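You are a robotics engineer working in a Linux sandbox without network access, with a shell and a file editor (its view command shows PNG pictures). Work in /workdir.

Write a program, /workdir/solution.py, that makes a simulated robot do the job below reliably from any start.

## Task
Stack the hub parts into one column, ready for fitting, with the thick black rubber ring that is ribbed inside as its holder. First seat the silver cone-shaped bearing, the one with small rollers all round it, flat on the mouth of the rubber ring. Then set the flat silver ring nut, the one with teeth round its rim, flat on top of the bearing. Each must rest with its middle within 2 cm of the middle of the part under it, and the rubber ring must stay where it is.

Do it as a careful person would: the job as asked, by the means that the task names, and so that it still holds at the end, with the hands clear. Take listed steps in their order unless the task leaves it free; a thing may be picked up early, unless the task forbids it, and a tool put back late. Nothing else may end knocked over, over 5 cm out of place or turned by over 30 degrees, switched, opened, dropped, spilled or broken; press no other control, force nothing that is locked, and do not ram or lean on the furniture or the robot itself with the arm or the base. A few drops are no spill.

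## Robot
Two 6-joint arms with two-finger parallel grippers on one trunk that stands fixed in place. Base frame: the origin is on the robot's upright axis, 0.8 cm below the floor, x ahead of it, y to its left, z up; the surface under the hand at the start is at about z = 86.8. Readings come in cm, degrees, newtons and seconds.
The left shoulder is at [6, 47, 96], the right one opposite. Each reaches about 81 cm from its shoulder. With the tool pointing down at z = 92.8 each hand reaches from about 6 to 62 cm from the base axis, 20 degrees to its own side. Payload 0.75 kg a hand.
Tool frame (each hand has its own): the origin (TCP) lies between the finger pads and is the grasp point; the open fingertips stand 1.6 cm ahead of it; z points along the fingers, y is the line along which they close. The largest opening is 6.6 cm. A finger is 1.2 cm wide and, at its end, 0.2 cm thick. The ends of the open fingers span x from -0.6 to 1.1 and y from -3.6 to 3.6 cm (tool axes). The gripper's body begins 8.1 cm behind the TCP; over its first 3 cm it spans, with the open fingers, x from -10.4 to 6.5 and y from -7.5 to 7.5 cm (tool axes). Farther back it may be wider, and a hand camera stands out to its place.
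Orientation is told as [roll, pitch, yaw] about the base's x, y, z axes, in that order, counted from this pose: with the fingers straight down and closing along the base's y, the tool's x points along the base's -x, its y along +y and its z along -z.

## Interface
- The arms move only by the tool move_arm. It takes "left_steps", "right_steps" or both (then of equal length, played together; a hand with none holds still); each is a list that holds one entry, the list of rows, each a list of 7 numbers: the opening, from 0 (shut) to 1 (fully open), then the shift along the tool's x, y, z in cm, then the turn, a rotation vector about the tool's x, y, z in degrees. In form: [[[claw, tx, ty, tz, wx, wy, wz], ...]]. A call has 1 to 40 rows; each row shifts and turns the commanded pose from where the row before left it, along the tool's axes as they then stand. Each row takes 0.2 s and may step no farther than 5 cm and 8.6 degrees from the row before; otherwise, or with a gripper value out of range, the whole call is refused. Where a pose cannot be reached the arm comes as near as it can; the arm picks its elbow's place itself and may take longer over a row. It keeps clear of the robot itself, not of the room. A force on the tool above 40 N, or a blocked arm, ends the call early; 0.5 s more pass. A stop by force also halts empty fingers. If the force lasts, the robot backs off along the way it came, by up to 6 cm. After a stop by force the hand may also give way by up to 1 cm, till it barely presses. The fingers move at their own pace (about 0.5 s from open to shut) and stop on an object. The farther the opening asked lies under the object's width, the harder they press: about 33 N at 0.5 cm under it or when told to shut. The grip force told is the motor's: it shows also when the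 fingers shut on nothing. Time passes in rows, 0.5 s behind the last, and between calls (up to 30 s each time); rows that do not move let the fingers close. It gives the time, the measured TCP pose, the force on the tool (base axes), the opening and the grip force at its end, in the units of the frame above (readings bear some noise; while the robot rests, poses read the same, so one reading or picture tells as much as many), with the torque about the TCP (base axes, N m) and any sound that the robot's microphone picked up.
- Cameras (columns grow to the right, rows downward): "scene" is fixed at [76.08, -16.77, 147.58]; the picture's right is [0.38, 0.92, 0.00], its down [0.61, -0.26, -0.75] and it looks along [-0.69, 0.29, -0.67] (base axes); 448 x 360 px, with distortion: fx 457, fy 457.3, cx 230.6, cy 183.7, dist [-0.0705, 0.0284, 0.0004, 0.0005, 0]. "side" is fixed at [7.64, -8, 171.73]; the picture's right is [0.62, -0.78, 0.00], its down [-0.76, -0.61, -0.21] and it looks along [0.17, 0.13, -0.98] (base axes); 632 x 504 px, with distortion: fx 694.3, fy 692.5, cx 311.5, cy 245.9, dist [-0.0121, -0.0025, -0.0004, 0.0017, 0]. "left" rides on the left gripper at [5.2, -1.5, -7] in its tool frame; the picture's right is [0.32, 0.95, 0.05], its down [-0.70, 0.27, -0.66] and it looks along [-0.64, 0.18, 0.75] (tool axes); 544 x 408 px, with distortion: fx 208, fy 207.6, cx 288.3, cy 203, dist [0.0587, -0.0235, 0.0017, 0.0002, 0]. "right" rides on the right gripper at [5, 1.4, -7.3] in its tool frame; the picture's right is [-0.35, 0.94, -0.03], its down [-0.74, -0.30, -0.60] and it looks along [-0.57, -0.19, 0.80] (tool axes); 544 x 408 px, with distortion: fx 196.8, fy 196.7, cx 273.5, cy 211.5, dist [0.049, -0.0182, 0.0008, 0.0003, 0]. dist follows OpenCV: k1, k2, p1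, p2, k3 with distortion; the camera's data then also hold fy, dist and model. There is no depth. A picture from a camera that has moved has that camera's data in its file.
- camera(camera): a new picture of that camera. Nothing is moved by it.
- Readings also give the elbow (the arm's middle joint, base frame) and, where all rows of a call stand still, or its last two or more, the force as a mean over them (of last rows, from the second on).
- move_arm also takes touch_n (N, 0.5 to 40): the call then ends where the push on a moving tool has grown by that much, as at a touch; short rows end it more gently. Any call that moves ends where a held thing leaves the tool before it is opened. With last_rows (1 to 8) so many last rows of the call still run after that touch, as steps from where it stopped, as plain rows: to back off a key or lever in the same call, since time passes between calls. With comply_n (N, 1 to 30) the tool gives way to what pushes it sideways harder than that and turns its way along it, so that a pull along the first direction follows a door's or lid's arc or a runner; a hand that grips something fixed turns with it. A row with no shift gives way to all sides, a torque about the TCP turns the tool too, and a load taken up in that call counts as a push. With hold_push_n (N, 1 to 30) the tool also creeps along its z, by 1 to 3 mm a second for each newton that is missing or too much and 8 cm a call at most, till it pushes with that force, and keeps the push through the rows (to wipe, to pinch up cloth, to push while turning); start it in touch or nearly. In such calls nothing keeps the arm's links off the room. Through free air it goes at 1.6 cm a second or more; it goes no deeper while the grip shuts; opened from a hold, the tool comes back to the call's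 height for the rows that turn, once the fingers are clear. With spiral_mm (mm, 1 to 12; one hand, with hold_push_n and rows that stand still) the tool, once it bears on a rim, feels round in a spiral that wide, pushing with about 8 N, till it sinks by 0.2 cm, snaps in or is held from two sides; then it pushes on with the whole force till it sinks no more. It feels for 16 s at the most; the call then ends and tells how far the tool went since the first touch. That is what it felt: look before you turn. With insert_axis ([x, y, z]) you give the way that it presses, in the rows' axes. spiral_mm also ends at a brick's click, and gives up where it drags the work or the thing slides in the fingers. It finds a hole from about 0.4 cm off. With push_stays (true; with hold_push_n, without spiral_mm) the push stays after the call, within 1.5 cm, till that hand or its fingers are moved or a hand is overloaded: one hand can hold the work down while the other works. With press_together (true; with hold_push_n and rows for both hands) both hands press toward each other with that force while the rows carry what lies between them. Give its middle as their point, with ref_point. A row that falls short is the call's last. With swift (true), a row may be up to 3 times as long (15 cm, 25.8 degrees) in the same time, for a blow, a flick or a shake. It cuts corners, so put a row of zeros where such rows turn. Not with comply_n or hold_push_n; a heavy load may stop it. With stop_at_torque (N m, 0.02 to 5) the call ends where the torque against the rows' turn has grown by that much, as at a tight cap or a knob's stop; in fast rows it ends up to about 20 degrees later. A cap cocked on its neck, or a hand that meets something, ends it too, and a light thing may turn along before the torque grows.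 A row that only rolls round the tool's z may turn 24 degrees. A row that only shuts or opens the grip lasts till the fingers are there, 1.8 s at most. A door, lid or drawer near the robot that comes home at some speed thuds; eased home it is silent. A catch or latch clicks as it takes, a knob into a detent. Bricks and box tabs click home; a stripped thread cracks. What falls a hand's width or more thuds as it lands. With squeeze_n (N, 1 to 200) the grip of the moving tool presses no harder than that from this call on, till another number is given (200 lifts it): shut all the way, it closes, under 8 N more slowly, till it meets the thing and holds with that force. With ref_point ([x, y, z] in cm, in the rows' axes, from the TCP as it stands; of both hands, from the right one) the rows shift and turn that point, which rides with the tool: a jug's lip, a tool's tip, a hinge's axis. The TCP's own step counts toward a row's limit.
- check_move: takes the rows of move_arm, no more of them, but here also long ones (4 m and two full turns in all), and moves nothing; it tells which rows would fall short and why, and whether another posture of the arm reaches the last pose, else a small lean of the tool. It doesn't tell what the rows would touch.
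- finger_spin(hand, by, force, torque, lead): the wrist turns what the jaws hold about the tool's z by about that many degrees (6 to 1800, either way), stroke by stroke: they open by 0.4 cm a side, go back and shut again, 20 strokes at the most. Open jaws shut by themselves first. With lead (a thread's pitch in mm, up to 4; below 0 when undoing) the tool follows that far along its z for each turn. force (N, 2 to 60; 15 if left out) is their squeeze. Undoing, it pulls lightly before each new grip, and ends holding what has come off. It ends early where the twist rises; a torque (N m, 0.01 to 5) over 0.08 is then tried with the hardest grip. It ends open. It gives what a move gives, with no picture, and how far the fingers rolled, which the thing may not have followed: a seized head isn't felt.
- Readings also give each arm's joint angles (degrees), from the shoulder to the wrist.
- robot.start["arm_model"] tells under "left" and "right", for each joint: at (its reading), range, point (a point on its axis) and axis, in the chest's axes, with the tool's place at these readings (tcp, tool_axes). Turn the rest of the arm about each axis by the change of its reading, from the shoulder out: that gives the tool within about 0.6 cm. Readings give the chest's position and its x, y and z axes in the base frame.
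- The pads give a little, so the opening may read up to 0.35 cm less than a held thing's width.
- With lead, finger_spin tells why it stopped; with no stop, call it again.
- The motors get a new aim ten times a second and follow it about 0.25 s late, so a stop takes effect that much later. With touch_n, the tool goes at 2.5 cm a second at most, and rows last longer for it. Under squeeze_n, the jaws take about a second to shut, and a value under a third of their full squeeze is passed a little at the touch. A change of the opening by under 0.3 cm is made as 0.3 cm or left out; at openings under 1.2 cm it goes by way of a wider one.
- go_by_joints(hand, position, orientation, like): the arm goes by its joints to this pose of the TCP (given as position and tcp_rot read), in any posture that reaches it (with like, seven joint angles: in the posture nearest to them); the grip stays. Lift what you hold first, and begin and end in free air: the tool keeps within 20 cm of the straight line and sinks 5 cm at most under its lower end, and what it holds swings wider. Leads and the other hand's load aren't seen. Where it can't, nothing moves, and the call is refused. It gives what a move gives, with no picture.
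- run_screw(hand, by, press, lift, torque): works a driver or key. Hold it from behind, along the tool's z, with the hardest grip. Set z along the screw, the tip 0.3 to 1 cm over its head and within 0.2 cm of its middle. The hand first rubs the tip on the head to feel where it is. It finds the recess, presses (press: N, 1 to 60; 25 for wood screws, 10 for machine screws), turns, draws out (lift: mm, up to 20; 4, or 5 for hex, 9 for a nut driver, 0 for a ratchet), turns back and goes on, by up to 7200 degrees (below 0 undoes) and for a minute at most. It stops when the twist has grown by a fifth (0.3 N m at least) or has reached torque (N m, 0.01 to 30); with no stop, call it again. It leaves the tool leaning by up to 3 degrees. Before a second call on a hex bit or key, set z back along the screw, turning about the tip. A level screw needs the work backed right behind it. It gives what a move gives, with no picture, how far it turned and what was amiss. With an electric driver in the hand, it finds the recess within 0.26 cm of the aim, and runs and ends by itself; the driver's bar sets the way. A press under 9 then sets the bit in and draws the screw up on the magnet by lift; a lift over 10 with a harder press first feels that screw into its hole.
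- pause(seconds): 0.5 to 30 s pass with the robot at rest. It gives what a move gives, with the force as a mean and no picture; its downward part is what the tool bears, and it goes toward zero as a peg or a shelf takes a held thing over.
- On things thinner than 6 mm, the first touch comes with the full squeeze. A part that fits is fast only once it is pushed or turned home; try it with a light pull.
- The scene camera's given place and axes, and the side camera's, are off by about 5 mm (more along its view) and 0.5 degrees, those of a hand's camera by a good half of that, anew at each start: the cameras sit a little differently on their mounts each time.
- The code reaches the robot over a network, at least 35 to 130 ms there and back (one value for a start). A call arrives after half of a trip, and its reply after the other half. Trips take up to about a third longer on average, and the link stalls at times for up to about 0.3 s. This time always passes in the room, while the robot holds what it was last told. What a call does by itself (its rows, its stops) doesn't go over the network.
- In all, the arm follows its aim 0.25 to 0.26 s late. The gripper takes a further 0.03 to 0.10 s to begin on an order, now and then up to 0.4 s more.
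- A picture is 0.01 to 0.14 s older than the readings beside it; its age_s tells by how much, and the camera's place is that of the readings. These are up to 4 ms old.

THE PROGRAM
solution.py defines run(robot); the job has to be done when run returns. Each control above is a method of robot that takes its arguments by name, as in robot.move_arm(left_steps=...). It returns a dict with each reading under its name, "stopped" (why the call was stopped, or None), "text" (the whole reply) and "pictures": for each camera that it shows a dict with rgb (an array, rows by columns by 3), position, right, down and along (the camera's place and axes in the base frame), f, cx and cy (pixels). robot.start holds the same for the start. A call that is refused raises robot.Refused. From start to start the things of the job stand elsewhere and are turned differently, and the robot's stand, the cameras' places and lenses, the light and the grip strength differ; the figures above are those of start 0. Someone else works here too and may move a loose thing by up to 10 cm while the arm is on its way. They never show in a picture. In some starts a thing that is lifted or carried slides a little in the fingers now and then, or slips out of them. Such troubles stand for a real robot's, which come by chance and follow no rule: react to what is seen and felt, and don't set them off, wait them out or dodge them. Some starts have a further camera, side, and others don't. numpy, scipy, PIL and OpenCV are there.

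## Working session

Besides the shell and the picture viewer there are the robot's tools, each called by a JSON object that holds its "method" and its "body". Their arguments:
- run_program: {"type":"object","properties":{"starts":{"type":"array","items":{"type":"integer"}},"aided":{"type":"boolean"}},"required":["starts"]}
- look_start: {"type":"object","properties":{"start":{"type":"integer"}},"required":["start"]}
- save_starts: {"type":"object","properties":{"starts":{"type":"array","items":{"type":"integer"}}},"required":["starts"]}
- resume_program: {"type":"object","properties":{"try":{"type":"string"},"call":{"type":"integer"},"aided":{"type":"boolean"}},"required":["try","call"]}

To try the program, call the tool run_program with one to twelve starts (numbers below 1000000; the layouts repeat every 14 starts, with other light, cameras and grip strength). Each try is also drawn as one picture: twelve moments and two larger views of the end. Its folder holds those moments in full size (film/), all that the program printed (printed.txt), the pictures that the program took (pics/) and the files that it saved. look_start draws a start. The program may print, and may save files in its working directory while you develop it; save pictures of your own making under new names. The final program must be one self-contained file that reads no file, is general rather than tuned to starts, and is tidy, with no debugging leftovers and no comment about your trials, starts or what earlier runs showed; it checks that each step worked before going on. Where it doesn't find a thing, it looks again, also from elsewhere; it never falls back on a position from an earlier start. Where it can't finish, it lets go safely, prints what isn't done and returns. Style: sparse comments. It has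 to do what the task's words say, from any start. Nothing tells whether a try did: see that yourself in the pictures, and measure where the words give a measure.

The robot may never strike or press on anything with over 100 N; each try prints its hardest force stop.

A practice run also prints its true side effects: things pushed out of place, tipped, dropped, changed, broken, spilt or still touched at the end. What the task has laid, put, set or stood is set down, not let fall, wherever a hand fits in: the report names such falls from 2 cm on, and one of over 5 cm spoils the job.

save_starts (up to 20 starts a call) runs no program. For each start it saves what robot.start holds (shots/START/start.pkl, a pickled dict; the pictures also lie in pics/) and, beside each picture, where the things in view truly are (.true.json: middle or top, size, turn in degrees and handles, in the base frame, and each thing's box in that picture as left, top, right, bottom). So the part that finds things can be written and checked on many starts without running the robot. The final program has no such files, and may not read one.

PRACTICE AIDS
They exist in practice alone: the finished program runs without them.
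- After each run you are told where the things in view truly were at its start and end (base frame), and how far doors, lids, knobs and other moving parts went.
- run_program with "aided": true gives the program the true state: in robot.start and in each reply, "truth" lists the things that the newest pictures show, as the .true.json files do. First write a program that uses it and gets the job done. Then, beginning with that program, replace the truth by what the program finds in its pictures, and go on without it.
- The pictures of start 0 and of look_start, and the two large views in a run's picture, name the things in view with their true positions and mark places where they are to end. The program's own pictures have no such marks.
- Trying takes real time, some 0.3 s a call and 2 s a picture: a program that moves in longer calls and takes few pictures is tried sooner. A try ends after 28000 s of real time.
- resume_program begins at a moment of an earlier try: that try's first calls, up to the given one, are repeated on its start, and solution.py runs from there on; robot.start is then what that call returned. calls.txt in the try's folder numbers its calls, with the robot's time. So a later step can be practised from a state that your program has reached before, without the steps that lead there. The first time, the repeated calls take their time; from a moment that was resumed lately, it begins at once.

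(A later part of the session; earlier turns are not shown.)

{"method": "run_program", "body": {"starts": [0,2], "aided": true}}

```text
start 0: the program ran to its end; ended at 189 s after 163 calls; force stops 1, the hardest at 49 N; side effects: none; picture: runs/007_start0/film.png
truly, at the start (base frame, cm): taper roller bearing middle [34.1, 15.4, 87.6], turned 177.0 degrees; ribbed rubber ring middle [35.0, -0.5, 88.2], turned -94.0 degrees; toothed ring nut middle [34.1, -12.1, 87.4], turned 120.0 degrees; push-fit air connector middle [61.5, -17.0, 88.2], turned 165.0 degrees; rusty stud hook middle [60.8, 9.4, 87.9], turned -121.0 degrees; rusty mounting plate middle [61.7, -10.5, 87.4], turned -58.0 degrees; long guard bracket middle [61.8, 5.8, 87.7], turned -145.0 degrees; adjustable link rod middle [64.1, 2.1, 87.8], turned 129.0 degrees; bolt gauge block middle [54.7, -43.0, 89.3], turned -92.0 degrees; grey mounting plate middle [69.4, -2.9, 87.6], turned 45.0 degrees; rod end middle [69.4, 6.6, 87.6], turned 129.0 degrees; air tube middle [68.9, -24.6, 87.4]; stepped clamp middle [69.1, 25.0, 87.4], turned 23.0 degrees; slide clip middle [72.0, 14.6, 87.3], turned -147.0 degrees; air tube middle [72.9, -24.2, 87.3]; long link strap middle [74.4, -7.8, 86.9], turned -151.0 degrees
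truly, at the end (base frame, cm): taper roller bearing middle [35.2, -0.9, 90.4], turned 171.0 degrees; ribbed rubber ring middle [35.0, -0.5, 88.2], turned -94.0 degrees; toothed ring nut middle [35.2, -0.9, 91.7], turned 133.0 degrees; scouring pad middle [38.8, 76.4, 87.3]; bolt gauge block middle [54.7, -43.0, 89.3], turned -92.0 degrees; sorting tray middle [55.1, -59.5, 88.6], turned -89.0 degrees; parts scale tare button middle [55.6, 42.7, 88.7], slid to -0.0 (shut 0.0, open 0.2); push-fit air connector middle [61.5, -17.0, 88.2], turned 165.0 degrees; six by twenty hex bolt middle [67.0, -43.0, 87.6], turned -79.0 degrees; sorting tray middle [66.4, -46.2, 88.6], turned -93.0 degrees; grease brush middle [39.7, 91.4, 87.7], turned -7.0 degrees; grease tin middle [54.9, 77.1, 88.8], turned -91.0 degrees; six by twenty hex bolt middle [69.3, -43.1, 87.6], turned 91.0 degrees; eight millimetre washer middle [57.8, -63.5, 87.3], turned -101.0 degrees; air tube middle [68.9, -24.6, 87.4]; rusty mounting plate middle [61.7, -10.5, 87.4], turned -58.0 degrees
truly, parts that move: parts scale tare button slides from 0 (shut) to 2 (open) mm: -0 at the start, -0 to -0 on the way, -0 at the end; cleaner timer dial turns from 0 (shut) to 180 (open) degrees: 0 at the start, 0 to 0 on the way, 0 at the end; cleaner start button slides from 0 (shut) to 2 (open) mm: -0 at the start, -0 to -0 on the way, -0 at the end; cleaner lid turns from 0 (shut) to 105 (open) degrees: -0 at the start, -0 to -0 on the way, -0 at the end; cleaner power switch turns from -9 (shut) to 9 (open) degrees: -9 at the start, -9 to -9 on the way, -9 at the end
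Setback: stopped in row 32 (left hand): the force on the tool passed its limit at 49 N (the readings are from after the stop); the commanded pose is now the measured one

start 2: the program crashed; ended at 396 s after 320 calls; force stops 2, the hardest at 55 N; side effects: ring nut on the floor; taper bearing on the floor; rubber ring was pushed out of place; bench is still touched; ring nut was dropped, not set down; taper bearing was dropped, not set down; picture: runs/007_start2/film.png
truly, at the start (base frame, cm): taper roller bearing middle [40.1, 15.7, 87.6], turned -34.0 degrees; ribbed rubber ring middle [41.5, 3.4, 88.3], turned 47.0 degrees; toothed ring nut middle [41.6, -7.4, 87.4], turned 126.0 degrees; rusty stud hook middle [61.7, 19.1, 88.0], turned -113.0 degrees; push-fit air connector middle [64.6, -12.2, 88.2], turned 170.0 degrees; rusty mounting plate middle [64.2, -5.7, 87.5], turned -54.0 degrees; long guard bracket middle [62.9, 10.6, 87.8], turned -140.0 degrees; bolt gauge block middle [59.6, -40.1, 89.4], turned -92.0 degrees; stepped clamp middle [68.8, 29.7, 87.5], turned -11.0 degrees; adjustable link rod middle [65.5, 7.1, 87.9], turned 134.0 degrees; air tube middle [72.6, -19.1, 87.4]; slide clip middle [72.3, 20.2, 87.4], turned -142.0 degrees; rod end middle [70.4, 12.0, 87.6], turned 134.0 degrees; parts scale middle [61.7, 53.2, 87.8], turned -85.0 degrees
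truly, at the end (base frame, cm): taper roller bearing middle [60.9, -38.1, 3.1], turned -50.0 degrees; ribbed rubber ring middle [37.9, 2.3, 90.4], turned 118.0 degrees; toothed ring nut middle [40.5, 33.5, 3.0], turned -114.0 degrees; long guard bracket middle [62.9, 10.6, 87.8], turned -140.0 degrees; adjustable link rod middle [65.5, 7.1, 87.9], turned 134.0 degrees; rusty stud hook middle [61.7, 19.1, 88.0], turned -113.0 degrees; rusty mounting plate middle [64.2, -5.7, 87.5], turned -54.0 degrees; push-fit air connector middle [64.6, -12.2, 88.2], turned 170.0 degrees; rod end middle [70.4, 12.0, 87.6], turned 134.0 degrees; grey mounting plate middle [72.5, 2.9, 87.7], turned 52.0 degrees; parts scale middle [61.7, 53.2, 87.8], turned -85.0 degrees; slide clip middle [72.3, 20.2, 87.4], turned -142.0 degrees; stepped clamp middle [68.8, 29.7, 87.5], turned -11.0 degrees; long link strap middle [76.6, -1.9, 87.0], turned -147.0 degrees; amber reflector middle [76.4, 16.2, 87.3], turned -142.0 degrees
truly, parts that move: wire wheel turns from 0 (shut) to 360 (open) degrees: 0 at the start, 0 to 0 on the way, 0 at the end; parts scale tare button slides from 0 (shut) to 2 (open) mm: -0 at the start, -0 to -0 on the way, -0 at the end
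~~^^^^^^^
  File "solution.py", line 642, in find
    part = self.recognise(self.hover(arm, spot, arm.attitude(spot, arm.lean_for(spot))), shape, spot)
                          ~~~~~~~~~~^^^^^^^^^^^^^^^^^^^^^^^^^^^^^^^^^^^^^^^^^^^^^^^^^^^
  File "solution.py", line 580, in hover
    self.travel(arm, point + height * (UP + 0.4 * axes[:, 0] * FLAT), axes)
    ~~~~~~~~~~~^^^^^^^^^^^^^^^^^^^^^^^^^^^^^^^^^^^^^^^^^^^^^^^^^^^^^^^^^^^^
  File "solution.py", line 568, in travel
    self.park(other)
    ~~~~~~~~~^^^^^^^
  File "solution.py", line 575, in park
    arm.rise(self.level + 9)
    ~~~~~~~~^^^^^^^^^^^^^^^^
  File "solution.py", line 548, in rise
    self.go(np.r_[self.tips[:2], height], self.axes, pace=1.2)
    ~~~~~~~^^^^^^^^^^^^^^^^^^^^^^^^^^^^^^^^^^^^^^^^^^^^^^^^^^^
  File "solution.py", line 518, in go
    self.send(poses + poses[-1:])
    ~~~~~~~~~^^^^^^^^^^^^^^^^^^^^
  File "solution.py", line 499, in send
    raise Setback("the part left the fingers" if lost else reply["stopped"])
<run_path>.Setback: stopped in row 5 (right hand): the force on the tool passed its limit at 55 N (the readings are from after the stop); the commanded pose is now the measured one

During handling of the above exception, another exception occurred:

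Traceback (most recent call last):
  File "solution.py", line 917, in run
    _run(_Spy(robot))
    ~~~~^^^^^^^^^^^^^
  File "solution.py", line 870, in run
    Job(robot).work()
    ~~~~~~~~~~~~~~~^^
  File "solution.py", line 860, in work
    self.recover()
    ~~~~~~~~~~~~^^
  File "solution.py", line 847, in recover
    self.park(arm)
    ~~~~~~~~~^^^^^
  File "solution.py", line 575, in park
    arm.rise(self.level + 9)
    ~~~~~~~~^^^^^^^^^^^^^^^^
  File "solution.py", line 548, in rise
    self.go(np.r_[self.tips[:2], height], self.axes, pace=1.2)
    ~~~~~~~^^^^^^^^^^^^^^^^^^^^^^^^^^^^^^^^^^^^^^^^^^^^^^^^^^^
  File "solution.py", line 518, in go
    self.send(poses + poses[-1:])
    ~~~~~~~~~^^^^^^^^^^^^^^^^^^^^
  File "solution.py", line 499, in send
    raise Setback("the part left the fingers" if lost else reply["stopped"])
<run_path>.Setback: stopped in row 2 (right hand): the force on the tool passed its limit at 50 N (the readings are from after the stop); the commanded pose is now the measured one
```

```bash
cd /workdir && grep -v ' go ' runs/007_start0/out.txt | cut -c1-230
```

```text
0 eye left [-0. 0.17 0.05] 1.0
0 eye right [0.08 -0.03 -0.22] 1.0
0 leads rubber ring ([33.7, 0.2, 85.8], 0.78) ([35.2, 0.1, 86.2], 0.75) ([34.7, -1.0, 86.6], 0.75) ([34.7, 0.1, 86.7], 0.7) ([67.8, -3.2, 86.0], 0.45)
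3 rec rubber ring False <rubber ring [34.9 -0.77 86.48] tilt [-2.2 4.8] sc 0.82 d [-0.16 -0.16 -0.32] t0> 0.0
3 leads bearing ([33.6, 15.1, 87.1], 0.96) ([33.4, 15.4, 88.8], 0.95) ([34.1, 15.4, 87.6], 0.87) ([31.4, 13.6, 94.9], 0.55) ([33.6, -11.6, 86.3], 0.85) ([34.1, -11.6, 86.2], 0.75) ([34.9, -11.8, 88.4], 0.59) ([33.4, -11.5, 88.5], 
5 rec bearing False <bearing [33.22 16.18 86.84] tilt [3.5 -3.8] sc 0.97 d [-0.84 0.73 -0.02] t0> 0.283
5 rec bearing True <bearing [32.48 16.7 88.64] tilt [6. -4.7] sc 0.74 d [-1.54 1.24 1.78] t0> 0.082
5 rec ring nut False <ring nut [32.97 16.36 87.64] tilt [6.8 -6.7] sc 0.76 d [-1.06 28.39 0.8 ] t0> 0.01
5 rec ring nut True <ring nut [33.08 16.34 87.6 ] tilt [12.8 -9.3] sc 0.40 d [-0.9 28.35 0.74] t0> 0.025
5 PICK left <bearing [33.79 15.55 87.02] tilt [0. -0.] sc 0.97 d [-0.31 0.15 0.16] t0> 8 0
7 follow <bearing [33.85 15.53 86.95] tilt [-0.3 0.2] sc 0.97 d [-0.25 0.13 0.09] t0>
9 follow <bearing [33.84 15.6 86.92] tilt [-0.3 0.2] sc 0.97 d [-0.26 0.2 0.06] t0>
11 follow <bearing [33.86 15.57 86.85] tilt [-0.2 0. ] sc 0.98 d [-0.24 0.17 -0.01] t0>
21 follow <bearing [33.87 15.58 86.85] tilt [-0.2 0.1] sc 0.99 d [-0.23 0.18 -0.01] t0>
21 touched [-0.03 0.16 0. ] -0.06 skew [0.51 0.64 0.03]
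22 gripped 4.48
24 in hand <bearing [33.63 15.28 88.11] tilt [-2.4 -2.4] sc 0.97 d [-0.2 0.15 0.05] t4> tool [0.45 -0.02 1.84] [-7.61 -3.3 ]
24 SET [34.52 0.04 88.96] 7.649522678168122 7.649522678168122
29 in hand <bearing [34.69 0.01 90.56] tilt [-2.9 -1.8] sc 0.84 d [-0.25 0.09 0.09] t4> tool [0.44 -0.04 1.83] [-7.52 -3.2 ]
29 ring <rubber ring [34.9 -0.49 86.62] tilt [0. 0.] sc 1.00 d [-0.1 0.01 -0.18] t0>
31 in hand <bearing [34.94 -0.51 91.15] tilt [-5. -2.9] sc 0.95 d [-0.23 0.16 -0.01] t6> tool [0.43 -0.05 1.96] [-7.27 -5.51]
31 ring <rubber ring [34.88 -0.46 86.61] tilt [0. 0.] sc 0.97 d [-0.12 0.04 -0.19] t0>
33 in hand <bearing [34.79 -0.32 90.55] tilt [-4.5 -3. ] sc 0.90 d [-0.17 0.14 0.09] t6> tool [0.44 -0.03 1.94] [-7.25 -5.2 ]
33 ring <rubber ring [34.89 -0.45 86.62] tilt [0. 0.] sc 1.00 d [-0.11 0.05 -0.18] t0>
46 set at [0.14 -0.31 -0.21]
53 ring <rubber ring [34.74 -0.23 86.63] tilt [-0. -0.] sc 0.73 d [-0.26 0.27 -0.17] t0>
53 rec bearing False <bearing [34.88 -0.85 89.73] tilt [-0.9 1.3] sc 0.76 d [-0.33 0.07 0.07] t3> 0.326
53 rec bearing True <bearing [34.33 -1.4 91.12] tilt [2.7 3. ] sc 0.78 d [-0.83 -0.46 1.46] t3> 0.126
53 rec ring nut False <ring nut [34.66 -1.09 90.47] tilt [1.2 4.5] sc 0.78 d [0.58 11.05 3.64] t0> 0.039
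53 rec ring nut True <ring nut [34.23 -1.58 91.68] tilt [5.9 9.9] sc 0.59 d [0.19 10.62 4.83] t0> 0.045
53 rec bearing False <bearing [34.86 -0.86 89.77] tilt [-0.6 1.3] sc 0.72 d [-0.35 0.05 0.11] t3> 0.323
53 rec bearing True <bearing [35.69 -0.27 90.29] tilt [3.3 2. ] sc 0.55 d [0.53 0.65 0.63] t3> 0.032
53 rec ring nut False <ring nut [34.7 -1.05 90.42] tilt [0.4 3.7] sc 0.74 d [0.61 11.09 3.58] t0> 0.039
53 rec ring nut True <ring nut [34.72 -0.85 89.1 ] tilt [3.4 -3.1] sc 0.49 d [0.66 11.22 2.26] t0> 0.11
53 INSPECT <bearing [34.86 -0.86 89.77] tilt [-0.6 1.3] sc 0.72 d [-0.35 0.05 0.11] t3> [0.12 -0.64 0.33]
53 INSPECT None None
57 leads ring nut ([33.5, -11.8, 86.8], 0.97) ([34.1, -11.7, 87.4], 0.84) ([33.1, -11.5, 87.9], 0.43) ([63.3, 20.2, 89.1], 0.69) ([66.8, 7.7, 85.6], 0.64) ([66.6, 8.0, 87.4], 0.5) ([66.5, 10.9, 83.2], 0.43) ([66.3, 11.3, 88.6], 0.
59 rec bearing False <bearing [34.03 -11.73 86.12] tilt [-3.5 -4.5] sc 0.80 d [-1.21 -10.89 -3.55] t3> 0.059
59 rec bearing True <bearing [33.5 -12.18 87.47] tilt [0.4 -1. ] sc 0.70 d [-1.7 -11.29 -2.19] t3> 0.225
59 rec ring nut False <ring nut [33.71 -12. 87.05] tilt [0.3 -1.6] sc 0.95 d [-0.39 0.08 0.22] t0> 0.266
59 rec ring nut True <ring nut [33.2 -12.43 88.29] tilt [3.5 1.5] sc 0.61 d [-0.86 -0.31 1.45] t0> 0.07
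59 PICK right <ring nut [33.76 -12.27 87.02] tilt [-0. 0.] sc 0.95 d [-0.34 -0.17 0.18] t0> 9 0
61 follow <ring nut [33.79 -12.22 87.02] tilt [0.6 0.3] sc 0.96 d [-0.3 -0.12 0.18] t0>
63 follow <ring nut [33.85 -12.17 87. ] tilt [-0. 0.2] sc 0.96 d [-0.25 -0.07 0.17] t0>
65 follow <ring nut [33.86 -12.2 86.97] tilt [0.2 0.2] sc 0.96 d [-0.24 -0.1 0.13] t0>
75 follow <ring nut [33.89 -12.21 86.95] tilt [-0. 0.1] sc 0.96 d [-0.22 -0.11 0.11] t0>
75 touched [0.06 0.07 -0.01] -0.09 skew [-1.32 0.34 -0.01]
76 gripped 4.22
78 in hand <ring nut [33.97 -12.16 88.2 ] tilt [-0.3 -0.3] sc 0.98 d [-0.23 -0.17 0.07] t0> tool [0.66 0.01 1.61] [-8.82 -0.08]
78 SET [34.84 -0.83 91.25] 8.856660998938825 8.856660998938825
83 in hand <ring nut [34.81 -0.72 92.92] tilt [-0.8 0.2] sc 0.90 d [-0.2 -0.12 0.09] t1> tool [0.58 -0. 1.67] [-8.58 0.68]
83 ring <rubber ring [34.88 -0.46 86.72] tilt [0. -0.] sc 1.00 d [-0.12 0.04 -0.08] t0>
85 in hand <ring nut [34.79 -1.11 92.87] tilt [0.1 0.8] sc 0.88 d [-0.21 -0.1 0.13] t1> tool [0.63 0.04 1.63] [-8.83 0.42]
85 ring <rubber ring [34.88 -0.46 86.78] tilt [0. -0.] sc 0.96 d [-0.12 0.04 -0.02] t0>
87 in hand <ring nut [34.89 -1.25 92.52] tilt [-0.2 1.2] sc 0.80 d [-0.21 -0.14 0.19] t1> tool [0.61 0.03 1.67] [-9.12 0.92]
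87 ring <rubber ring [34.89 -0.45 86.77] tilt [-0. -0.] sc 1.00 d [-0.11 0.05 -0.03] t0>
96 set at [0.03 -0.01 -0.07]
102 ring <rubber ring [34.93 -0.41 86.63] tilt [0. -0.] sc 0.82 d [-0.07 0.09 -0.17] t0>
102 rec bearing False <bearing [35.22 -0.84 90.55] tilt [-2.1 0.6] sc 0.74 d [-0.01 0.07 0.89] t3> 0.08
102 rec bearing True <bearing [35.11 0.14 90.62] tilt [-4.7 -0.3] sc 0.46 d [-0.15 1.04 0.95] t3> 0.066
102 rec ring nut False <ring nut [35. -1.07 91.31] tilt [-0.9 2.4] sc 0.68 d [-0.21 -0.14 0.18] t3> 0.138
102 rec ring nut True <ring nut [34.35 -1.1 91.36] tilt [9.3 0.8] sc 0.34 d [-0.76 -0.19 0.22] t3> 0.048
102 rec bearing False <bearing [35.02 -0.82 89.65] tilt [-7.7 5. ] sc 0.34 d [-0.28 0.14 -0.02] t3> 0.181
102 rec bearing True <bearing [32.97 -1.91 89.28] tilt [6.2 -0.8] sc 0.44 d [-2.15 -1.02 -0.39] t3> 0.027
102 rec ring nut False <ring nut [34.64 -1.33 90.72] tilt [1.2 0.1] sc 0.41 d [-0.54 -0.43 -0.42] t3> 0.034
102 rec ring nut True <ring nut [32.84 -2.06 89.76] tilt [7.7 -1.2] sc 0.42 d [-2.29 -1.17 -1.38] t3> 0.013
102 INSPECT None None
106 leads bearing ([67.6, 23.4, 87.1], 0.86) ([69.9, 25.0, 85.8], 0.67) ([70.0, 23.2, 84.2], 0.55) ([56.6, 40.4, 87.9], 0.62) ([58.3, 7.4, 88.6], 0.59) ([72.8, 27.5, 84.6], 0.57) ([67.8, 15.6, 88.0], 0.52) ([59.2, -14.2, 87.2], 0.
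109 rec bearing False <bearing [67.1 25.58 88.48] tilt [15.1 -5.8] sc 0.26 d [32.1 26.4 -1.21] t3> 0.021
109 rec bearing True <bearing [67.7 24.05 86.51] tilt [0.7 3.5] sc 0.46 d [32.51 24.99 -3.15] t3> 0.044
109 rec ring nut False <ring nut [67.69 24.34 86.48] tilt [-3.7 6. ] sc 0.37 d [32.45 25.3 -4.66] t3> 0.039
109 rec ring nut True <ring nut [69.34 25.37 87.33] tilt [-0.9 -0.4] sc 0.44 d [34.13 26.27 -3.8 ] t3> 0.017
112 rec bearing False <bearing [55.26 42.21 87.03] tilt [-21.1 -6.3] sc 0.29 d [19.79 43.03 -2.69] t3> 0.021
112 rec bearing True <bearing [53.94 41.96 87.61] tilt [4.8 5.1] sc 0.27 d [18.8 42.92 -2.06] t3> 0.034
112 rec ring nut False <ring nut [54.13 41.65 87.94] tilt [12.1 2. ] sc 0.35 d [19.05 42.57 -3.2 ] t3> 0.045
112 rec ring nut True <ring nut [54.78 41.71 85.83] tilt [-2.1 -5. ] sc 0.35 d [19.56 42.56 -5.31] t3> 0.039
116 leads bearing ([60.9, -17.8, 87.8], 0.5)
120 rec bearing False <bearing [62.66 -16.13 85.82] tilt [-1.1 1.2] sc 0.35 d [27.45 -15.22 -3.84] t3> 0.032
120 rec bearing True <bearing [62.23 -16.43 86.46] tilt [6.1 5.1] sc 0.47 d [27.11 -15.46 -3.21] t3> 0.049
120 rec ring nut False <ring nut [62.19 -16.57 86.76] tilt [-1.2 11.2] sc 0.36 d [26.98 -15.56 -4.38] t3> 0.048
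120 rec ring nut True <ring nut [62.09 -15.96 86.28] tilt [-1.1 -3.2] sc 0.43 d [26.88 -15.1 -4.86] t3> 0.078
126 leads bearing ([67.9, 15.6, 88.0], 0.56) ([61.5, -17.8, 87.7], 0.54) ([70.6, 22.8, 83.8], 0.5) ([53.5, -20.1, 93.8], 0.45) ([69.4, 5.4, 83.3], 0.43) ([59.4, -12.6, 87.5], 0.42)
128 rec bearing False <bearing [73.21 14.73 85.65] tilt [-8.2 -15.3] sc 0.30 d [37.91 15.44 -4.05] t3> 0.031
128 rec bearing True <bearing [69.66 15.54 88.08] tilt [0.8 -11.4] sc 0.43 d [34.47 16.29 -1.6 ] t3> 0.018
128 rec ring nut False <ring nut [71.97 14.2 86.42] tilt [-0.3 -1.2] sc 0.36 d [36.76 15.09 -4.72] t3> 0.013
128 rec ring nut True <ring nut [71.03 14.57 87.1 ] tilt [-14. -6.4] sc 0.40 d [35.69 15.41 -4.05] t3> 0.08
131 rec bearing False <bearing [69.97 25.3 86.6 ] tilt [-1.3 4.9] sc 0.36 d [34.75 26.26 -3.06] t3> 0.03
131 rec bearing True <bearing [70.14 25.39 86.64] tilt [2.4 2.1] sc 0.59 d [34.97 26.32 -3.02] t3> 0.078
131 rec ring nut False <ring nut [67.03 24.51 87.29] tilt [10.2 9.8] sc 0.46 d [31.93 25.51 -3.86] t3> 0.003
131 rec ring nut True <ring nut [68.81 25.43 88.1 ] tilt [4.5 -7.7] sc 0.41 d [33.65 26.25 -3.05] t3> 0.022
134 leads bearing ([63.8, -42.3, 86.3], 0.61) ([60.0, -15.1, 87.9], 0.46) ([70.8, 25.2, 85.6], 0.45) ([66.8, 14.2, 88.8], 0.45)
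137 rec bearing False <bearing [63.12 -42.36 87.36] tilt [8.8 -7.4] sc 0.31 d [28.03 -41.55 -2.31] t3> 0.053
137 rec bearing True <bearing [62.86 -42.55 87.7 ] tilt [6.5 4.1] sc 0.26 d [27.74 -41.6 -1.97] t3> 0.072
137 rec ring nut False <ring nut [66.04 -43.54 86.51] tilt [-6.8 3.6] sc 0.40 d [30.77 -42.61 -4.63] t3> 0.046
137 rec ring nut True <ring nut [63.17 -41.92 87.53] tilt [12.4 -3.8] sc 0.35 d [28.09 -41.06 -3.62] t3> 0.08
140 leads bearing ([68.4, 24.1, 86.8], 0.78) ([60.8, 7.7, 87.5], 0.53) ([74.0, 29.9, 83.2], 0.54) ([59.9, 7.9, 86.0], 0.45)
143 rec bearing False <bearing [63.89 5.05 86.98] tilt [-7.5 3.1] sc 0.42 d [28.59 5.99 -2.69] t3> 0.038
143 rec bearing True <bearing [59.7 6.88 88.69] tilt [-0.4 -7.6] sc 0.44 d [24.49 7.68 -0.98] t3> 0.056
143 rec ring nut False <ring nut [63.27 5.49 87.74] tilt [1. -5.] sc 0.51 d [28.08 6.34 -3.4 ] t3> 0.023
143 rec ring nut True <ring nut [61.04 5.47 86.71] tilt [-7.1 4.5] sc 0.34 d [25.76 6.42 -4.43] t3> 0.069
146 rec bearing False <bearing [76.17 28.2 86.97] tilt [-0.5 0.5] sc 0.38 d [40.96 29.11 -2.69] t3> 0.002
146 rec bearing True <bearing [71.65 26.56 87.12] tilt [1.9 -2.7] sc 0.24 d [36.48 27.43 -2.54] t3> 0.039
146 rec ring nut False <ring nut [71.51 26.96 87.39] tilt [-1.4 0.8] sc 0.12 d [36.3 27.87 -3.74] t3> 0.02
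146 rec ring nut True <ring nut [79.18 28.96 86.49] tilt [-1.3 1.7] sc 0.35 d [43.97 29.88 -4.64] t3> 0.028
149 leads bearing
152 leads bearing ([56.5, 1.6, 86.4], 0.52) ([67.1, -5.4, 89.0], 0.49) ([74.2, -23.7, 83.9], 0.43)
154 !! 11.8 stopped in row 32 (left hand): the force on the tool passed its limit at 49 N (the readings are from after the stop); the commanded pose is now the measured one []
154 SETBACK stopped in row 32 (left hand): the force on the tool passed its limit at 49 N (the readings are from after the stop); the commanded pose is now the measured one
162 ring <rubber ring [34.91 -0.41 86.66] tilt [-0. -0.] sc 0.73 d [-0.09 0.09 -0.14] t0>
162 rec bearing False <bearing [35.23 -0.85 90.57] tilt [-2.6 0.7] sc 0.70 d [-0.01 0.06 0.91] t3> 0.068
162 rec bearing True <bearing [35.28 0.36 90.31] tilt [-5. -2.8] sc 0.36 d [0.02 1.23 0.64] t3> 0.096
162 rec ring nut False <ring nut [34.99 -1.07 91.34] tilt [-0.7 2.4] sc 0.69 d [-0.22 -0.15 0.21] t3> 0.134
162 rec ring nut True <ring nut [34.41 -1.79 91.54] tilt [1. 4.7] sc 0.54 d [-0.78 -0.85 0.4 ] t3> 0.022
162 INSPECT <bearing [35.11 -0.8 89.44] tilt [-1. 2.1] sc 0.77 d [-0.1 0.13 -0.22] t3> [0.2 -0.39 -0.02]
162 INSPECT <ring nut [34.99 -1.07 91.34] tilt [-0.7 2.4] sc 0.69 d [-0.22 -0.15 0.21] t3> [-0.1 -0.32 0.43]
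```

```bash
cd /workdir && grep -v ' go ' runs/007_start2/out.txt | cut -c1-200 | head -90
```

```text
0 eye left [-0.36 0.31 0.01] 1.0
0 eye right [0.11 0.17 0.01] 0.98
0 leads rubber ring ([42.6, 3.5, 85.6], 0.81) ([40.9, 3.7, 86.8], 0.69) ([42.7, 4.7, 88.0], 0.69) ([42.2, 3.2, 86.0], 0.67) ([56.0, -45.2, 86.3], 0.44)
3 rec rubber ring False <rubber ring [41.68 3.08 86.41] tilt [-5.6 4.4] sc 0.75 d [0.04 -0.21 -0.5 ] t0> 0.0
3 leads bearing ([39.7, 15.6, 88.7], 0.97) ([40.4, 15.9, 87.1], 0.91) ([39.4, 16.8, 87.8], 0.8) ([41.7, 16.3, 89.0], 0.57) ([39.7, 16.3, 88.8], 0.57) ([42.0, 16.8, 88.3], 0.52) ([39.9, 15.1, 90.5], 0.
5 rec bearing False <bearing [39.12 16.21 86.7 ] tilt [4.4 -4.5] sc 0.97 d [-0.93 0.45 -0.16] t0> 0.257
5 rec bearing True <bearing [38.42 16.64 88.48] tilt [6.6 -4.5] sc 0.71 d [-1.6 0.88 1.61] t0> 0.085
5 rec ring nut False <ring nut [38.91 16.35 87.43] tilt [7.5 -7.1] sc 0.73 d [-2.61 23.68 0.58] t0> 0.016
5 rec ring nut True <ring nut [39.22 16.2 86.89] tilt [16.1 -7.4] sc 0.48 d [-2.22 23.52 0.03] t0> 0.025
5 PICK left <bearing [39.81 15.5 86.95] tilt [0. -0.] sc 0.97 d [-0.29 -0.2 0.09] t0> 9 0
7 follow <bearing [39.87 15.48 86.94] tilt [-0.2 -0.1] sc 0.97 d [-0.23 -0.22 0.08] t0>
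9 follow <bearing [39.84 15.45 86.88] tilt [-0.1 0.2] sc 0.97 d [-0.26 -0.24 0.02] t0>
11 follow <bearing [39.83 15.45 86.85] tilt [-0.2 0. ] sc 0.97 d [-0.27 -0.25 -0.01] t0>
21 follow <bearing [39.85 15.44 86.81] tilt [-0.2 -0. ] sc 0.97 d [-0.25 -0.26 -0.05] t0>
21 touched [0.02 0.07 -0. ] -0.05 skew [-1.96 1.07 -0.1 ]
22 gripped 4.49
24 in hand <bearing [39.86 15.33 87.8 ] tilt [4.1 3.1] sc 0.98 d [-0.28 -0.23 -0.06] t5> tool [0.46 -0.01 1.9 ] [-9.18 5.09]
24 SET [40.71 3.84 89.01] 9.259091629706393 9.259091629706393
29 in hand <bearing [40.73 3.62 90.5 ] tilt [4.2 3. ] sc 0.78 d [-0.32 -0.25 -0.17] t5> tool [0.45 -0.05 1.9 ] [-9.04 5.3 ]
29 ring <rubber ring [41.27 3.09 86.53] tilt [-0. -0.] sc 1.00 d [-0.23 -0.31 -0.37] t0>
31 in hand <bearing [41.31 3.2 91.21] tilt [3.7 3.5] sc 0.88 d [-0.34 -0.26 -0.15] t5> tool [0.42 -0.01 1.9 ] [-8.89 5.06]
31 ring <rubber ring [41.26 3.13 86.53] tilt [-0. -0.] sc 0.96 d [-0.24 -0.27 -0.37] t0>
33 in hand <bearing [41.3 3.2 90.54] tilt [4. 3.1] sc 0.85 d [-0.35 -0.26 -0.23] t5> tool [0.47 -0.03 1.9 ] [-9.1 5.07]
33 ring <rubber ring [41.24 3.14 86.52] tilt [-0. -0.] sc 1.00 d [-0.26 -0.26 -0.38] t0>
47 SETBACK nothing bears the bearing
61 ring <rubber ring [41.26 3.03 86.41] tilt [0. 0.] sc 0.73 d [-0.24 -0.37 -0.49] t0>
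61 rec bearing False <bearing [41.1 3.22 90.4 ] tilt [-4.1 4.3] sc 0.66 d [-0.86 0.18 0.74] t0> 0.058
61 rec bearing True <bearing [40.81 3.52 91.13] tilt [0.6 -0.5] sc 0.72 d [-1.08 0.42 1.47] t0> 0.072
61 rec ring nut False <ring nut [41.29 3.03 90.24] tilt [3.1 -2.5] sc 0.79 d [-0.28 10.4 3.4 ] t0> 0.015
61 rec ring nut True <ring nut [41.21 3.1 90.61] tilt [9.2 -10.4] sc 0.60 d [-0.3 10.4 3.75] t0> 0.008
61 rec bearing False <bearing [41.5 2.83 89.63] tilt [0.2 0.1] sc 0.84 d [-0.39 -0.27 -0.03] t0> 0.209
61 rec bearing True <bearing [41.92 2.56 87.94] tilt [-7.7 2.5] sc 0.70 d [-0.07 -0.51 -1.73] t0> 0.035
61 rec ring nut False <ring nut [41.29 3.02 90.23] tilt [3.2 -2.3] sc 0.73 d [-0.27 10.4 3.4 ] t0> 0.015
61 rec ring nut True <ring nut [41.3 3.15 89.35] tilt [-3.3 -1.4] sc 0.59 d [-0.33 10.53 2.51] t0> 0.02
61 INSPECT <bearing [41.5 2.83 89.63] tilt [0.2 0.1] sc 0.84 d [-0.39 -0.27 -0.03] t0> [0.24 -0.2 0.43]
61 INSPECT None None
61 leads ring nut ([41.3, -7.0, 88.7], 0.97) ([41.2, -7.1, 87.4], 0.66) ([39.3, -4.4, 90.0], 0.62) ([64.9, 14.6, 90.1], 0.61) ([70.6, 29.0, 85.9], 0.52) ([66.4, -7.1, 88.2], 0.5) ([63.9, 11.0, 88.9], 
64 rec bearing False <bearing [42.01 -5.96 86.5 ] tilt [-7.5 -6.4] sc 0.80 d [0.01 -9.14 -3.17] t0> 0.074
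64 rec bearing True <bearing [41.47 -6.43 87.59] tilt [-3.5 -3.5] sc 0.65 d [-0.48 -9.58 -2.08] t0> 0.17
64 rec ring nut False <ring nut [41.62 -6.3 87.37] tilt [-4. -2.9] sc 0.89 d [-0.02 1.07 0.53] t0> 0.169
64 rec ring nut True <ring nut [41.17 -6.68 88.25] tilt [-0.8 -2.4] sc 0.53 d [-0.43 0.69 1.42] t0> 0.066
64 PICK right <ring nut [40.97 -6.77 87.1 ] tilt [-0. -0.] sc 0.89 d [-0.63 0.63 0.27] t0> 8 0
66 follow <ring nut [40.9 -6.51 87.36] tilt [1. 0.1] sc 0.93 d [-0.69 0.89 0.53] t0>
68 follow <ring nut [40.94 -6.49 87.3 ] tilt [0.5 -0.1] sc 0.94 d [-0.66 0.91 0.46] t0>
70 follow <ring nut [40.99 -6.46 87.23] tilt [0. 0.3] sc 0.96 d [-0.61 0.94 0.4 ] t0>
80 follow <ring nut [41.01 -6.44 87.26] tilt [0.1 -0. ] sc 0.97 d [-0.59 0.96 0.43] t0>
80 touched [0.07 -0.05 -0.01] 0.0 skew [0.4 3.98 -0.02]
81 gripped 4.15
83 in hand <ring nut [41.05 -6.38 88.51] tilt [-0.6 -0.1] sc 0.97 d [-0.55 0.92 0.38] t0> tool [0.7 0.01 1.76] [-7.42 0.12]
83 SET [32. -2. 87.1] 7.445203006822049 7.445203006822049
93 set at [-0.01 0.13 0.13]
100 leads ring nut ([32.0, -1.9, 87.4], 0.93) ([31.7, -2.3, 88.1], 0.52) ([72.1, 30.9, 86.1], 0.6) ([58.6, 53.4, 85.4], 0.67) ([69.2, 29.4, 86.7], 0.5) ([71.3, 31.5, 86.3], 0.46) ([67.7, 5.2, 88.0], 0
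103 rec bearing False <bearing [32.48 -1.83 86.31] tilt [-3.6 -4.7] sc 0.78 d [-9.47 -4.99 -3.35] t0> 0.079
103 rec bearing True <bearing [32.06 -2.33 87.46] tilt [-0.3 -1.8] sc 0.71 d [-9.84 -5.45 -2.2 ] t0> 0.177
103 rec ring nut False <ring nut [32.19 -2.17 87.19] tilt [-0.3 -0.7] sc 0.88 d [-0.61 0.82 0.36] t0> 0.172
103 rec ring nut True <ring nut [31.86 -2.56 88.1 ] tilt [2.2 0.2] sc 0.59 d [-0.92 0.44 1.26] t0> 0.065
103 PICK left <ring nut [32.13 -2.29 87.16] tilt [0. 0.] sc 0.88 d [-0.67 0.71 0.32] t0> 14 0
109 follow <ring nut [32.38 -3.21 86.78] tilt [-0.1 -0.6] sc 0.97 d [-0.42 -0.22 -0.05] t0>
111 follow <ring nut [32.38 -3.22 86.76] tilt [0.4 -0.1] sc 0.95 d [-0.42 -0.22 -0.08] t0>
113 follow <ring nut [32.38 -3.22 86.75] tilt [-0. 0.1] sc 0.94 d [-0.42 -0.21 -0.08] t0>
123 follow <ring nut [32.39 -3.21 86.7 ] tilt [-0.1 0.4] sc 0.85 d [-0.41 -0.21 -0.13] t0>
123 touched [0.01 -0.03 -0. ] -0.13 skew [-1.92 0.62 -0.1 ]
124 gripped 4.2
126 in hand <ring nut [32.35 -3.17 87.41] tilt [0.2 -0.5] sc 0.74 d [-0.35 -0.28 -0.23] t1> tool [0.61 -0.03 1.71] [-13.3 -0.18]
126 SET [41.51 2.83 91.11] 13.422520784804917 13.422520784804917
131 in hand <ring nut [41.18 3.26 93.64] tilt [7.6 -4.7] sc 0.66 d [-0.75 0.12 0.69] t3> tool [1.04 -0.14 0.89] [-21.39 3. ]
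131 ring <rubber ring [41.27 3.06 86.55] tilt [-0. -0.] sc 0.97 d [-0.23 -0.34 -0.35] t0>
133 in hand <ring nut [41.45 2.93 93.77] tilt [9. -7.3] sc 0.82 d [-0.77 0.06 0.73] t3> tool [1.09 -0.17 0.8 ] [-24.18 2.45]
133 ring <rubber ring [41.25 3.08 86.55] tilt [-0. 0.] sc 0.82 d [-0.25 -0.32 -0.35] t0>
135 in hand <ring nut [41.66 2.67 93.46] tilt [8.1 -6.2] sc 0.76 d [-0.76 0.1 0.62] t2> tool [1.09 -0.14 0.84] [-23.37 2.38]
135 ring <rubber ring [41.25 3.09 86.55] tilt [-0. 0.] sc 0.81 d [-0.25 -0.31 -0.35] t0>
143 set at [0.08 -0.03 -0.31]
149 ring <rubber ring [41.27 2.99 86.44] tilt [-0. -0.] sc 0.88 d [-0.23 -0.41 -0.46] t0>
149 rec bearing False <bearing [41.37 2.97 91.35] tilt [8.5 6.4] sc 0.47 d [-0.42 -0.04 1.67] t0> 0.077
149 rec bearing True <bearing [41.91 2.5 91.52] tilt [3.2 -2. ] sc 0.67 d [0.05 -0.62 1.86] t0> 0.071
149 rec ring nut False <ring nut [41.63 2.6 90.67] tilt [-0.3 5.1] sc 0.53 d [-0.77 -0.05 -0.47] t0> 0.008
149 rec ring nut True <ring nut [41.6 2.76 90.89] tilt [3. 3.7] sc 0.57 d [-0.77 0.1 -0.24] t0> 0.046
149 rec bearing False <bearing [41.73 2.64 90.86] tilt [7.1 -4.6] sc 0.42 d [-0.08 -0.52 1.19] t0> 0.121
149 rec bearing True <bearing [39.61 5. 89.71] tilt [-5.9 -3.9] sc 0.34 d [-2.37 1.85 0.04] t0> 0.021
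149 rec ring nut False <ring nut [42.27 1.68 89.15] tilt [-8. -3.8] sc 0.37 d [-0.21 -1.06 -2. ] t0> 0.064
149 rec ring nut True <ring nut [41.69 2.57 90.75] tilt [3.2 -5.3] sc 0.59 d [-0.68 -0.18 -0.39] t0> 0.04
149 INSPECT None None
153 leads bearing ([58.5, -49.3, 87.7], 0.65) ([69.7, 29.5, 86.4], 0.56) ([65.5, -14.1, 86.4], 0.51) ([68.1, -36.4, 87.2], 0.51) ([61.8, -11.5, 89.6], 0.51) ([69.5, -3.0, 86.7], 0.49) ([54.7, -28.4, 9
156 rec bearing False <bearing [58.67 -51.88 86.41] tilt [10.3 13. ] sc 0.30 d [16.9 -54.81 -3.28] t0> 0.029
156 rec bearing True <bearing [58.01 -51.6 87.57] tilt [1.9 0. ] sc 0.37 d [16.14 -54.7 -2.09] t0> 0.03
156 rec ring nut False <ring nut [58.47 -51.67 87. ] tilt [12.9 10.3] sc 0.37 d [16.2 -54.27 -4.16] t0> 0.03
156 rec ring nut True <ring nut [57.63 -51.46 86.65] tilt [6.7 -7.8] sc 0.35 d [15.29 -54.23 -4.49] t0> 0.012
160 rec bearing False <bearing [66.86 30.03 87.05] tilt [1.9 -6.4] sc 0.38 d [24.99 26.85 -2.61] t0> 0.073
160 rec bearing True <bearing [66.42 29.5 87.7 ] tilt [10.9 -4.6] sc 0.48 d [24.66 26.34 -1.98] t0> 0.069
160 rec ring nut False <ring nut [67.28 29.75 86.68] tilt [-0.1 -3.4] sc 0.42 d [24.88 27.02 -4.46] t0> 0.081
```

View /workdir/runs/007_start2/film.png

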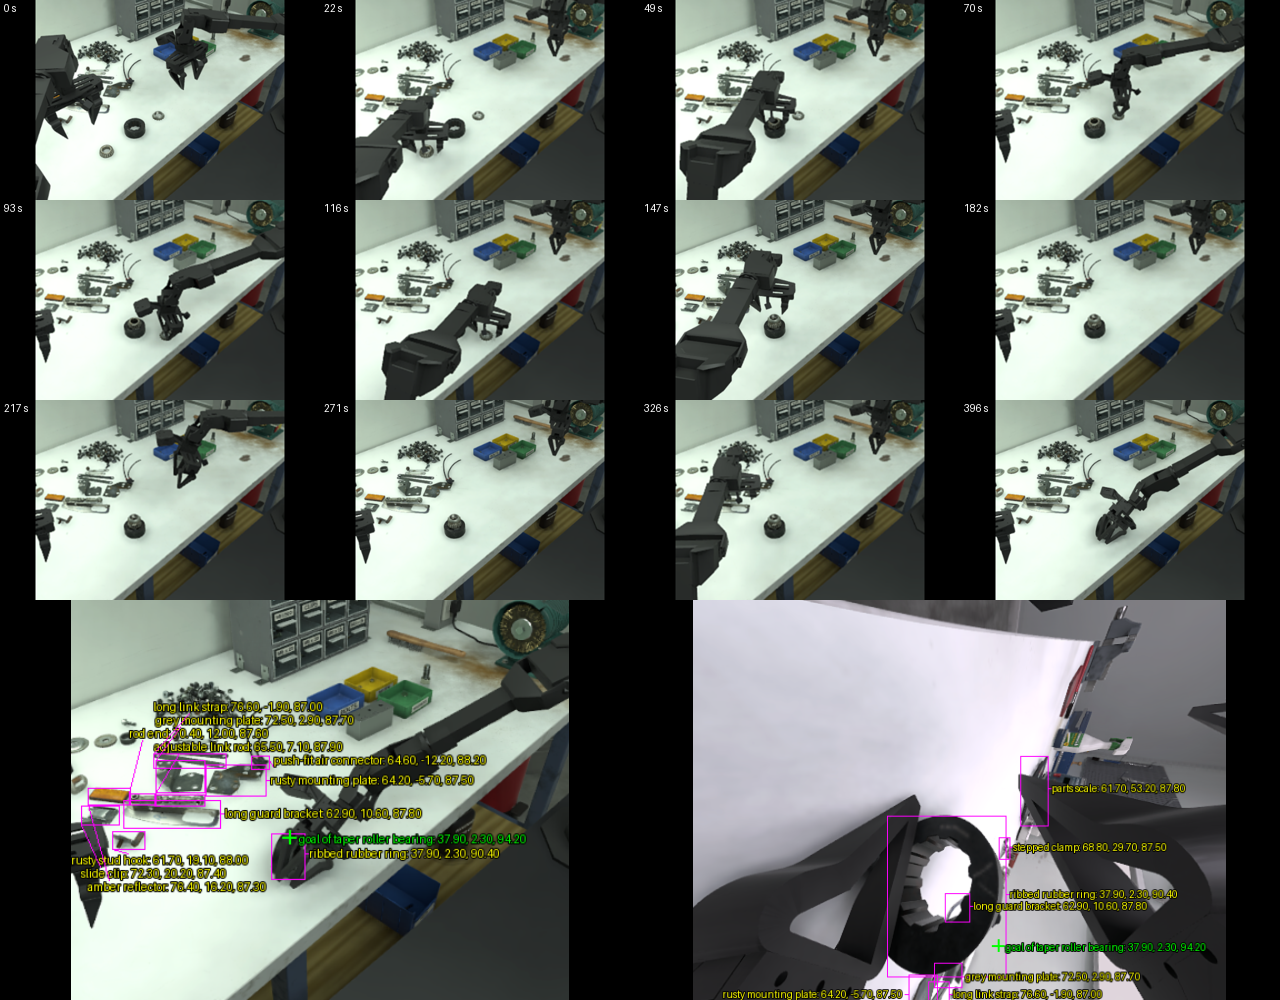

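```bash
cd /workdir && grep -v ' rec ' runs/007_start2/out.txt | cut -c1-200 | tail -n 16 | head -15; echo; sed -n '/^33 ring/,/^60/p' runs/007_start2/out.txt | cut -c1-160; grep -B6 -A3 '^154 !!' runs/007_start0/out.txt | grep -v ' rec ' | cut -c1-160
```

```text
304 go r [31.93 8.71 118.55] err [34.36 28.01 12.46] dq [-29.76 -53.36 80.02 -46.31 -7.9 -307.4 ] +-+-+- -11.9 6.6
305 go l [27.93 22.02 104.4 ] err [-0.09 -0. 0.25] dq [-0.19 0.65 -0.29 0.22 0.42 -0.18] +-+--+ 7.3 6.6
306 leads bearing ([55.1, -29.7, 89.5], 0.6) ([68.0, -36.1, 87.4], 0.6) ([51.2, 9.0, 91.3], 0.55) ([83.8, -30.5, 76.9], 0.54) ([65.8, 29.3, 87.5], 0.48) ([67.3, -15.0, 85.5], 0.47) ([53.3, 3.9, 92.7],
307 go l [32.92 36.48 106.41] err [0.05 -0.19 0.26] dq [-0.18 0.3 0.21 -0.31 -0.12 0.06] -+--+- -10.2 6.6
309 go r [35.8 0.97 116.46] err [20.6 41.48 20.67] dq [-31.88 14.08 2.41 -52.15 11.82 4.99] -+---+ 7.7 6.6
311 go r [33.2 7.61 91.72] err [36.41 23.18 -14.76] dq [-31.04 -48.7 24.01 -52.29 -44.91 6.39] --+--- 22.7 6.3
312 go l [49.13 11.07 95.13] err [0.18 0.19 -0.03] dq [0.22 -0.36 0.57 0.05 -0.33 -0.18] ++---- -4.7 6.6
314 go l [49.07 11.14 95.83] err [-0.08 0.01 -0.33] dq [0. -0.07 -0.47 0.02 0.25 0.27] ++--+- -7.0 6.6
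315 go l [32.83 36.72 106.08] err [-0.19 -0.07 -0.08] dq [-0.09 0.43 -0.57 0.09 0.21 -0.16] --+-+- 5.4 6.6
316 go r [32.67 7.17 90.83] err [-0.78 0.27 -5.42] dq [-0.38 -1.31 -9.78 -11.36 -9.36 6.2 ] -----+ 24.7 6.24
317 go r [32.84 7.19 90.81] err [27.39 7.99 -13.98] dq [-3.81 -51.88 28.92 -58.75 -24.47 5.73] --+--- 21.5 6.23
318 leads bearing ([38.2, 48.5, 86.2], 0.82) ([38.7, 51.4, 85.7], 0.51) ([30.5, 40.2, 88.4], 0.71) ([30.1, 41.4, 88.2], 0.43) ([51.4, 18.9, 86.7], 0.56) ([51.0, 14.1, 86.2], 0.55) ([67.7, 13.8, 86.3],
319 !! 9.0 stopped in row 5 (right hand): the force on the tool passed its limit at 55 N (the readings are from after the stop); the commanded pose is now the measured one []
319 SETBACK stopped in row 5 (right hand): the force on the tool passed its limit at 55 N (the readings are from after the stop); the commanded pose is now the measured one
320 !! 9.9 stopped in row 2 (right hand): the force on the tool passed its limit at 50 N (the readings are from after the stop); the commanded pose is now the measured one ['heard: thud, thud, thud']

33 ring <rubber ring [41.24 3.14 86.52] tilt [-0. -0.] sc 1.00 d [-0.26 -0.26 -0.38] t0>
34 go l [41.16 3.4 90.27] err [-0.05 0.07 0. ] dq [0.08 0.02 -0.03 -0.02 -0.12 0.13] -+++-- 5.7 4.37
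35 go l [41.22 3.38 90.04] err [0. 0.11 -0.07] dq [0.12 -0.21 0.27 -0.03 -0.27 0.17] -+++-- 5.0 4.37
36 go l [41.18 3.38 89.88] err [-0.02 0.07 -0.07] dq [0.09 -0.15 0.16 -0.04 -0.22 0.25] -+++-- 6.0 4.37
37 go l [41.21 3.35 89.81] err [0.02 0.08 0.02] dq [0.09 -0.14 0.3 -0.04 -0.27 0.25] -+++-- 6.1 4.37
38 go l [41.23 3.36 89.69] err [0.03 0.1 0.06] dq [0.12 -0.13 0.36 -0.05 -0.34 0.28] -+++-- 9.3 4.38
39 go l [41.23 3.37 89.6 ] err [0.01 0.11 0.14] dq [0.13 0.02 0.24 -0.05 -0.27 0.29] -+++-- 11.1 4.39
40 go l [41.24 3.38 89.53] err [0.02 0.12 0.23] dq [0.1 0.04 0.37 0.06 -0.43 0.23] -+++-- 11.8 4.4
41 go l [41.25 3.36 89.46] err [0.03 0.12 0.32] dq [0.1 0.13 0.38 0.06 -0.42 0.24] -+++-- 12.0 4.41
42 go l [41.26 3.36 89.43] err [0.04 0.13 0.45] dq [0.11 0.17 0.56 0.06 -0.64 0.25] -+++-- 11.8 4.41
43 go l [41.31 3.34 89.32] err [0.08 0.15 0.5 ] dq [0.13 0.26 0.47 0.06 -0.44 0.27] -+++-- 13.2 4.44
44 go l [41.35 3.28 89.31] err [0.15 0.14 0.65] dq [0.13 0.39 0.49 0.06 -0.29 0.25] -+++-- 11.6 4.44
45 go l [41.38 3.24 89.31] err [0.2 0.14 0.81] dq [0.12 0.42 0.73 0.06 -0.46 0.26] -+++-- 12.2 4.44
46 go l [41.41 3.17 89.19] err [0.27 0.13 0.86] dq [0.15 0.69 0.29 -0.04 0.21 0.29] -+++-- 17.2 4.44
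47 SETBACK nothing bears the bearing
48 go l [41.39 3.17 89.33] err [0. 0. 0.18] dq [-0. 0.08 0.21 -0. -0.29 0.01] 000000 -2.2 4.45
49 go l [41.43 3.09 89.38] err [0.07 -0.02 0.39] dq [-0.02 0.15 0.46 -0. -0.41 -0.01] 000000 2.3 4.44
52 go l [41.58 3.05 92.07] err [0.06 0.01 0.11] dq [0.01 -0.11 0.41 -0.01 -0.3 0.02] 0--0+0 -9.7 6.04
54 go l [41.63 3.05 95.97] err [0. 0.04 0.02] dq [0. -0.01 0.06 0.1 -0.05 -0.02] 0--0+0 -9.2 6.6
55 go l [32.82 36.76 106.49] err [-0.23 -0.1 0.56] dq [0.14 1.23 -0.13 -0.15 0.15 0.35] --+-+- 3.7 6.6
60 go l [39.72 5.6 96.96] err [0.08 0.36 -0.37] dq [0.27 -0.14 -0.42 0.27 0.1 0.06] ++--+- -7.2 6.6
148 go l [70.39 24.27 110.47] err [19.6 8.68 6.18] dq [0.52 -38.8 62.2 38.59 0.47 -15.65] +-+++- -1.8 6.59
149 leads bearing
150 go l [42.06 59.69 109.18] err [0.81 23.75 2.88] dq [16.27 -6.03 -0.29 47.16 13.3 -16.94] --+++- 4.1 6.59
151 go r [48.01 -22.06 103.97] err [-0.01 -0.06 -0.05] dq [0.06 -0.24 0.35 0.02 -0.52 -0.31] ++---- -5.4 6.55
152 leads bearing ([56.5, 1.6, 86.4], 0.52) ([67.1, -5.4, 89.0], 0.49) ([74.2, -23.7, 83.9], 0.43)
153 go r [32.92 -36.68 105.86] err [-0.07 0.01 -0.16] dq [0.13 0.24 -0.54 -0.18 0.45 0.48] --+-+- 3.5 6.55
154 !! 11.8 stopped in row 32 (left hand): the force on the tool passed its limit at 49 N (the readings are from after the stop); the commanded pose is now the 
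154 SETBACK stopped in row 32 (left hand): the force on the tool passed its limit at 49 N (the readings are from after the stop); the commanded pose is now the 
155 go l [19.8 58.93 93.52] err [-11.48 11.04 -2.79] dq [-4.1 18.73 -44.18 18.81 15.06 -47.87] 0---+- -8.5 6.59
156 go l [19.8 58.94 93.52] err [1.43 24.68 -13.67] dq [-14.92 -3.19 -61.1 56.61 4.13 -63.9 ] -+-++- -7.7 6.59
```

```bash
cd /workdir && cat dev/pics.py dev/mont.py; ls runs/007_start2/pics | head -60 | tr '\n' ' '; ls runs/007_start2; cat runs/007_start2/pics/*149*left.json 2>/dev/null | head -c 600
```

```text
import sys,glob,cv2,os
sys.path.insert(0,'dev')
from mont import mont
d=sys.argv[1]; pat=sys.argv[2] if len(sys.argv)>2 else '*'
fs=sorted(f for p in pat.split(',') for f in glob.glob(f'{d}/pics/{p}.png'))
cols=int(sys.argv[3]) if len(sys.argv)>3 else 4
w=1600//cols
cv2.imwrite('dev/p.png',mont([(cv2.imread(f),os.path.basename(f)[:-4]) for f in fs],cols,w,w*3//4))
import pickle,sys,numpy as np,cv2
def mont(ims,cols,w=480,h=380):
    out=[]
    for im,l in ims:
        s=min(w/im.shape[1],h/im.shape[0])
        r=cv2.resize(im,None,fx=s,fy=s,interpolation=cv2.INTER_AREA if s<1 else cv2.INTER_CUBIC)
        c=np.zeros((h,w,3),np.uint8); c[:r.shape[0],:r.shape[1]]=r[:h,:w]
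        cv2.putText(c,l,(4,16),0,0.55,(255,255,0),1); out.append(c)
    while len(out)%cols: out.append(np.zeros((h,w,3),np.uint8))
    return np.vstack([np.hstack(out[i:i+cols]) for i in range(0,len(out),cols)])
if __name__=='__main__':
    for cam in ['scene','side','left','right']:
        ims=[]
        for i in range(20):
            s=pickle.load(open(f'shots/{i}/start.pkl','rb'))
            if cam in s['pictures']: ims.append((s['pictures'][cam]['rgb'],f'{i} {s["pictures"][cam]["rgb"].shape[:2]}'))
        cv2.imwrite(f'dev/m_{cam}.png',mont(ims,5,400,310)[...,::-1])
000_left.json 000_left.png 000_right.json 000_right.png 000_scene.json 000_scene.png 000_side.json 000_side.png 004_left.json 004_left.png 006_left.json 006_left.png 009_left.json 009_left.png 011_left.json 011_left.png 013_left.json 013_left.png 025_left.json 025_left.png 028_left.json 028_left.png 034_left.json 034_left.png 036_left.json 036_left.png 039_left.json 039_left.png 066_scene.json 066_scene.png 067_side.json 067_side.png 068_left.json 068_left.png 069_right.json 069_right.png 071_left.json 071_left.png 075_right.json 075_right.png 077_right.json 077_right.png 080_right.json 080_right.png 082_right.json 082_right.png 093_right.json 093_right.png 097_right.json 097_right.png 113_scene.json 113_scene.png 114_side.json 114_side.png 115_left.json 115_left.png 116_right.json 116_right.png 120_right.json 120_right.png calls.txt
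film
film.png
out.txt
pics
printed.txt
solution.py
```

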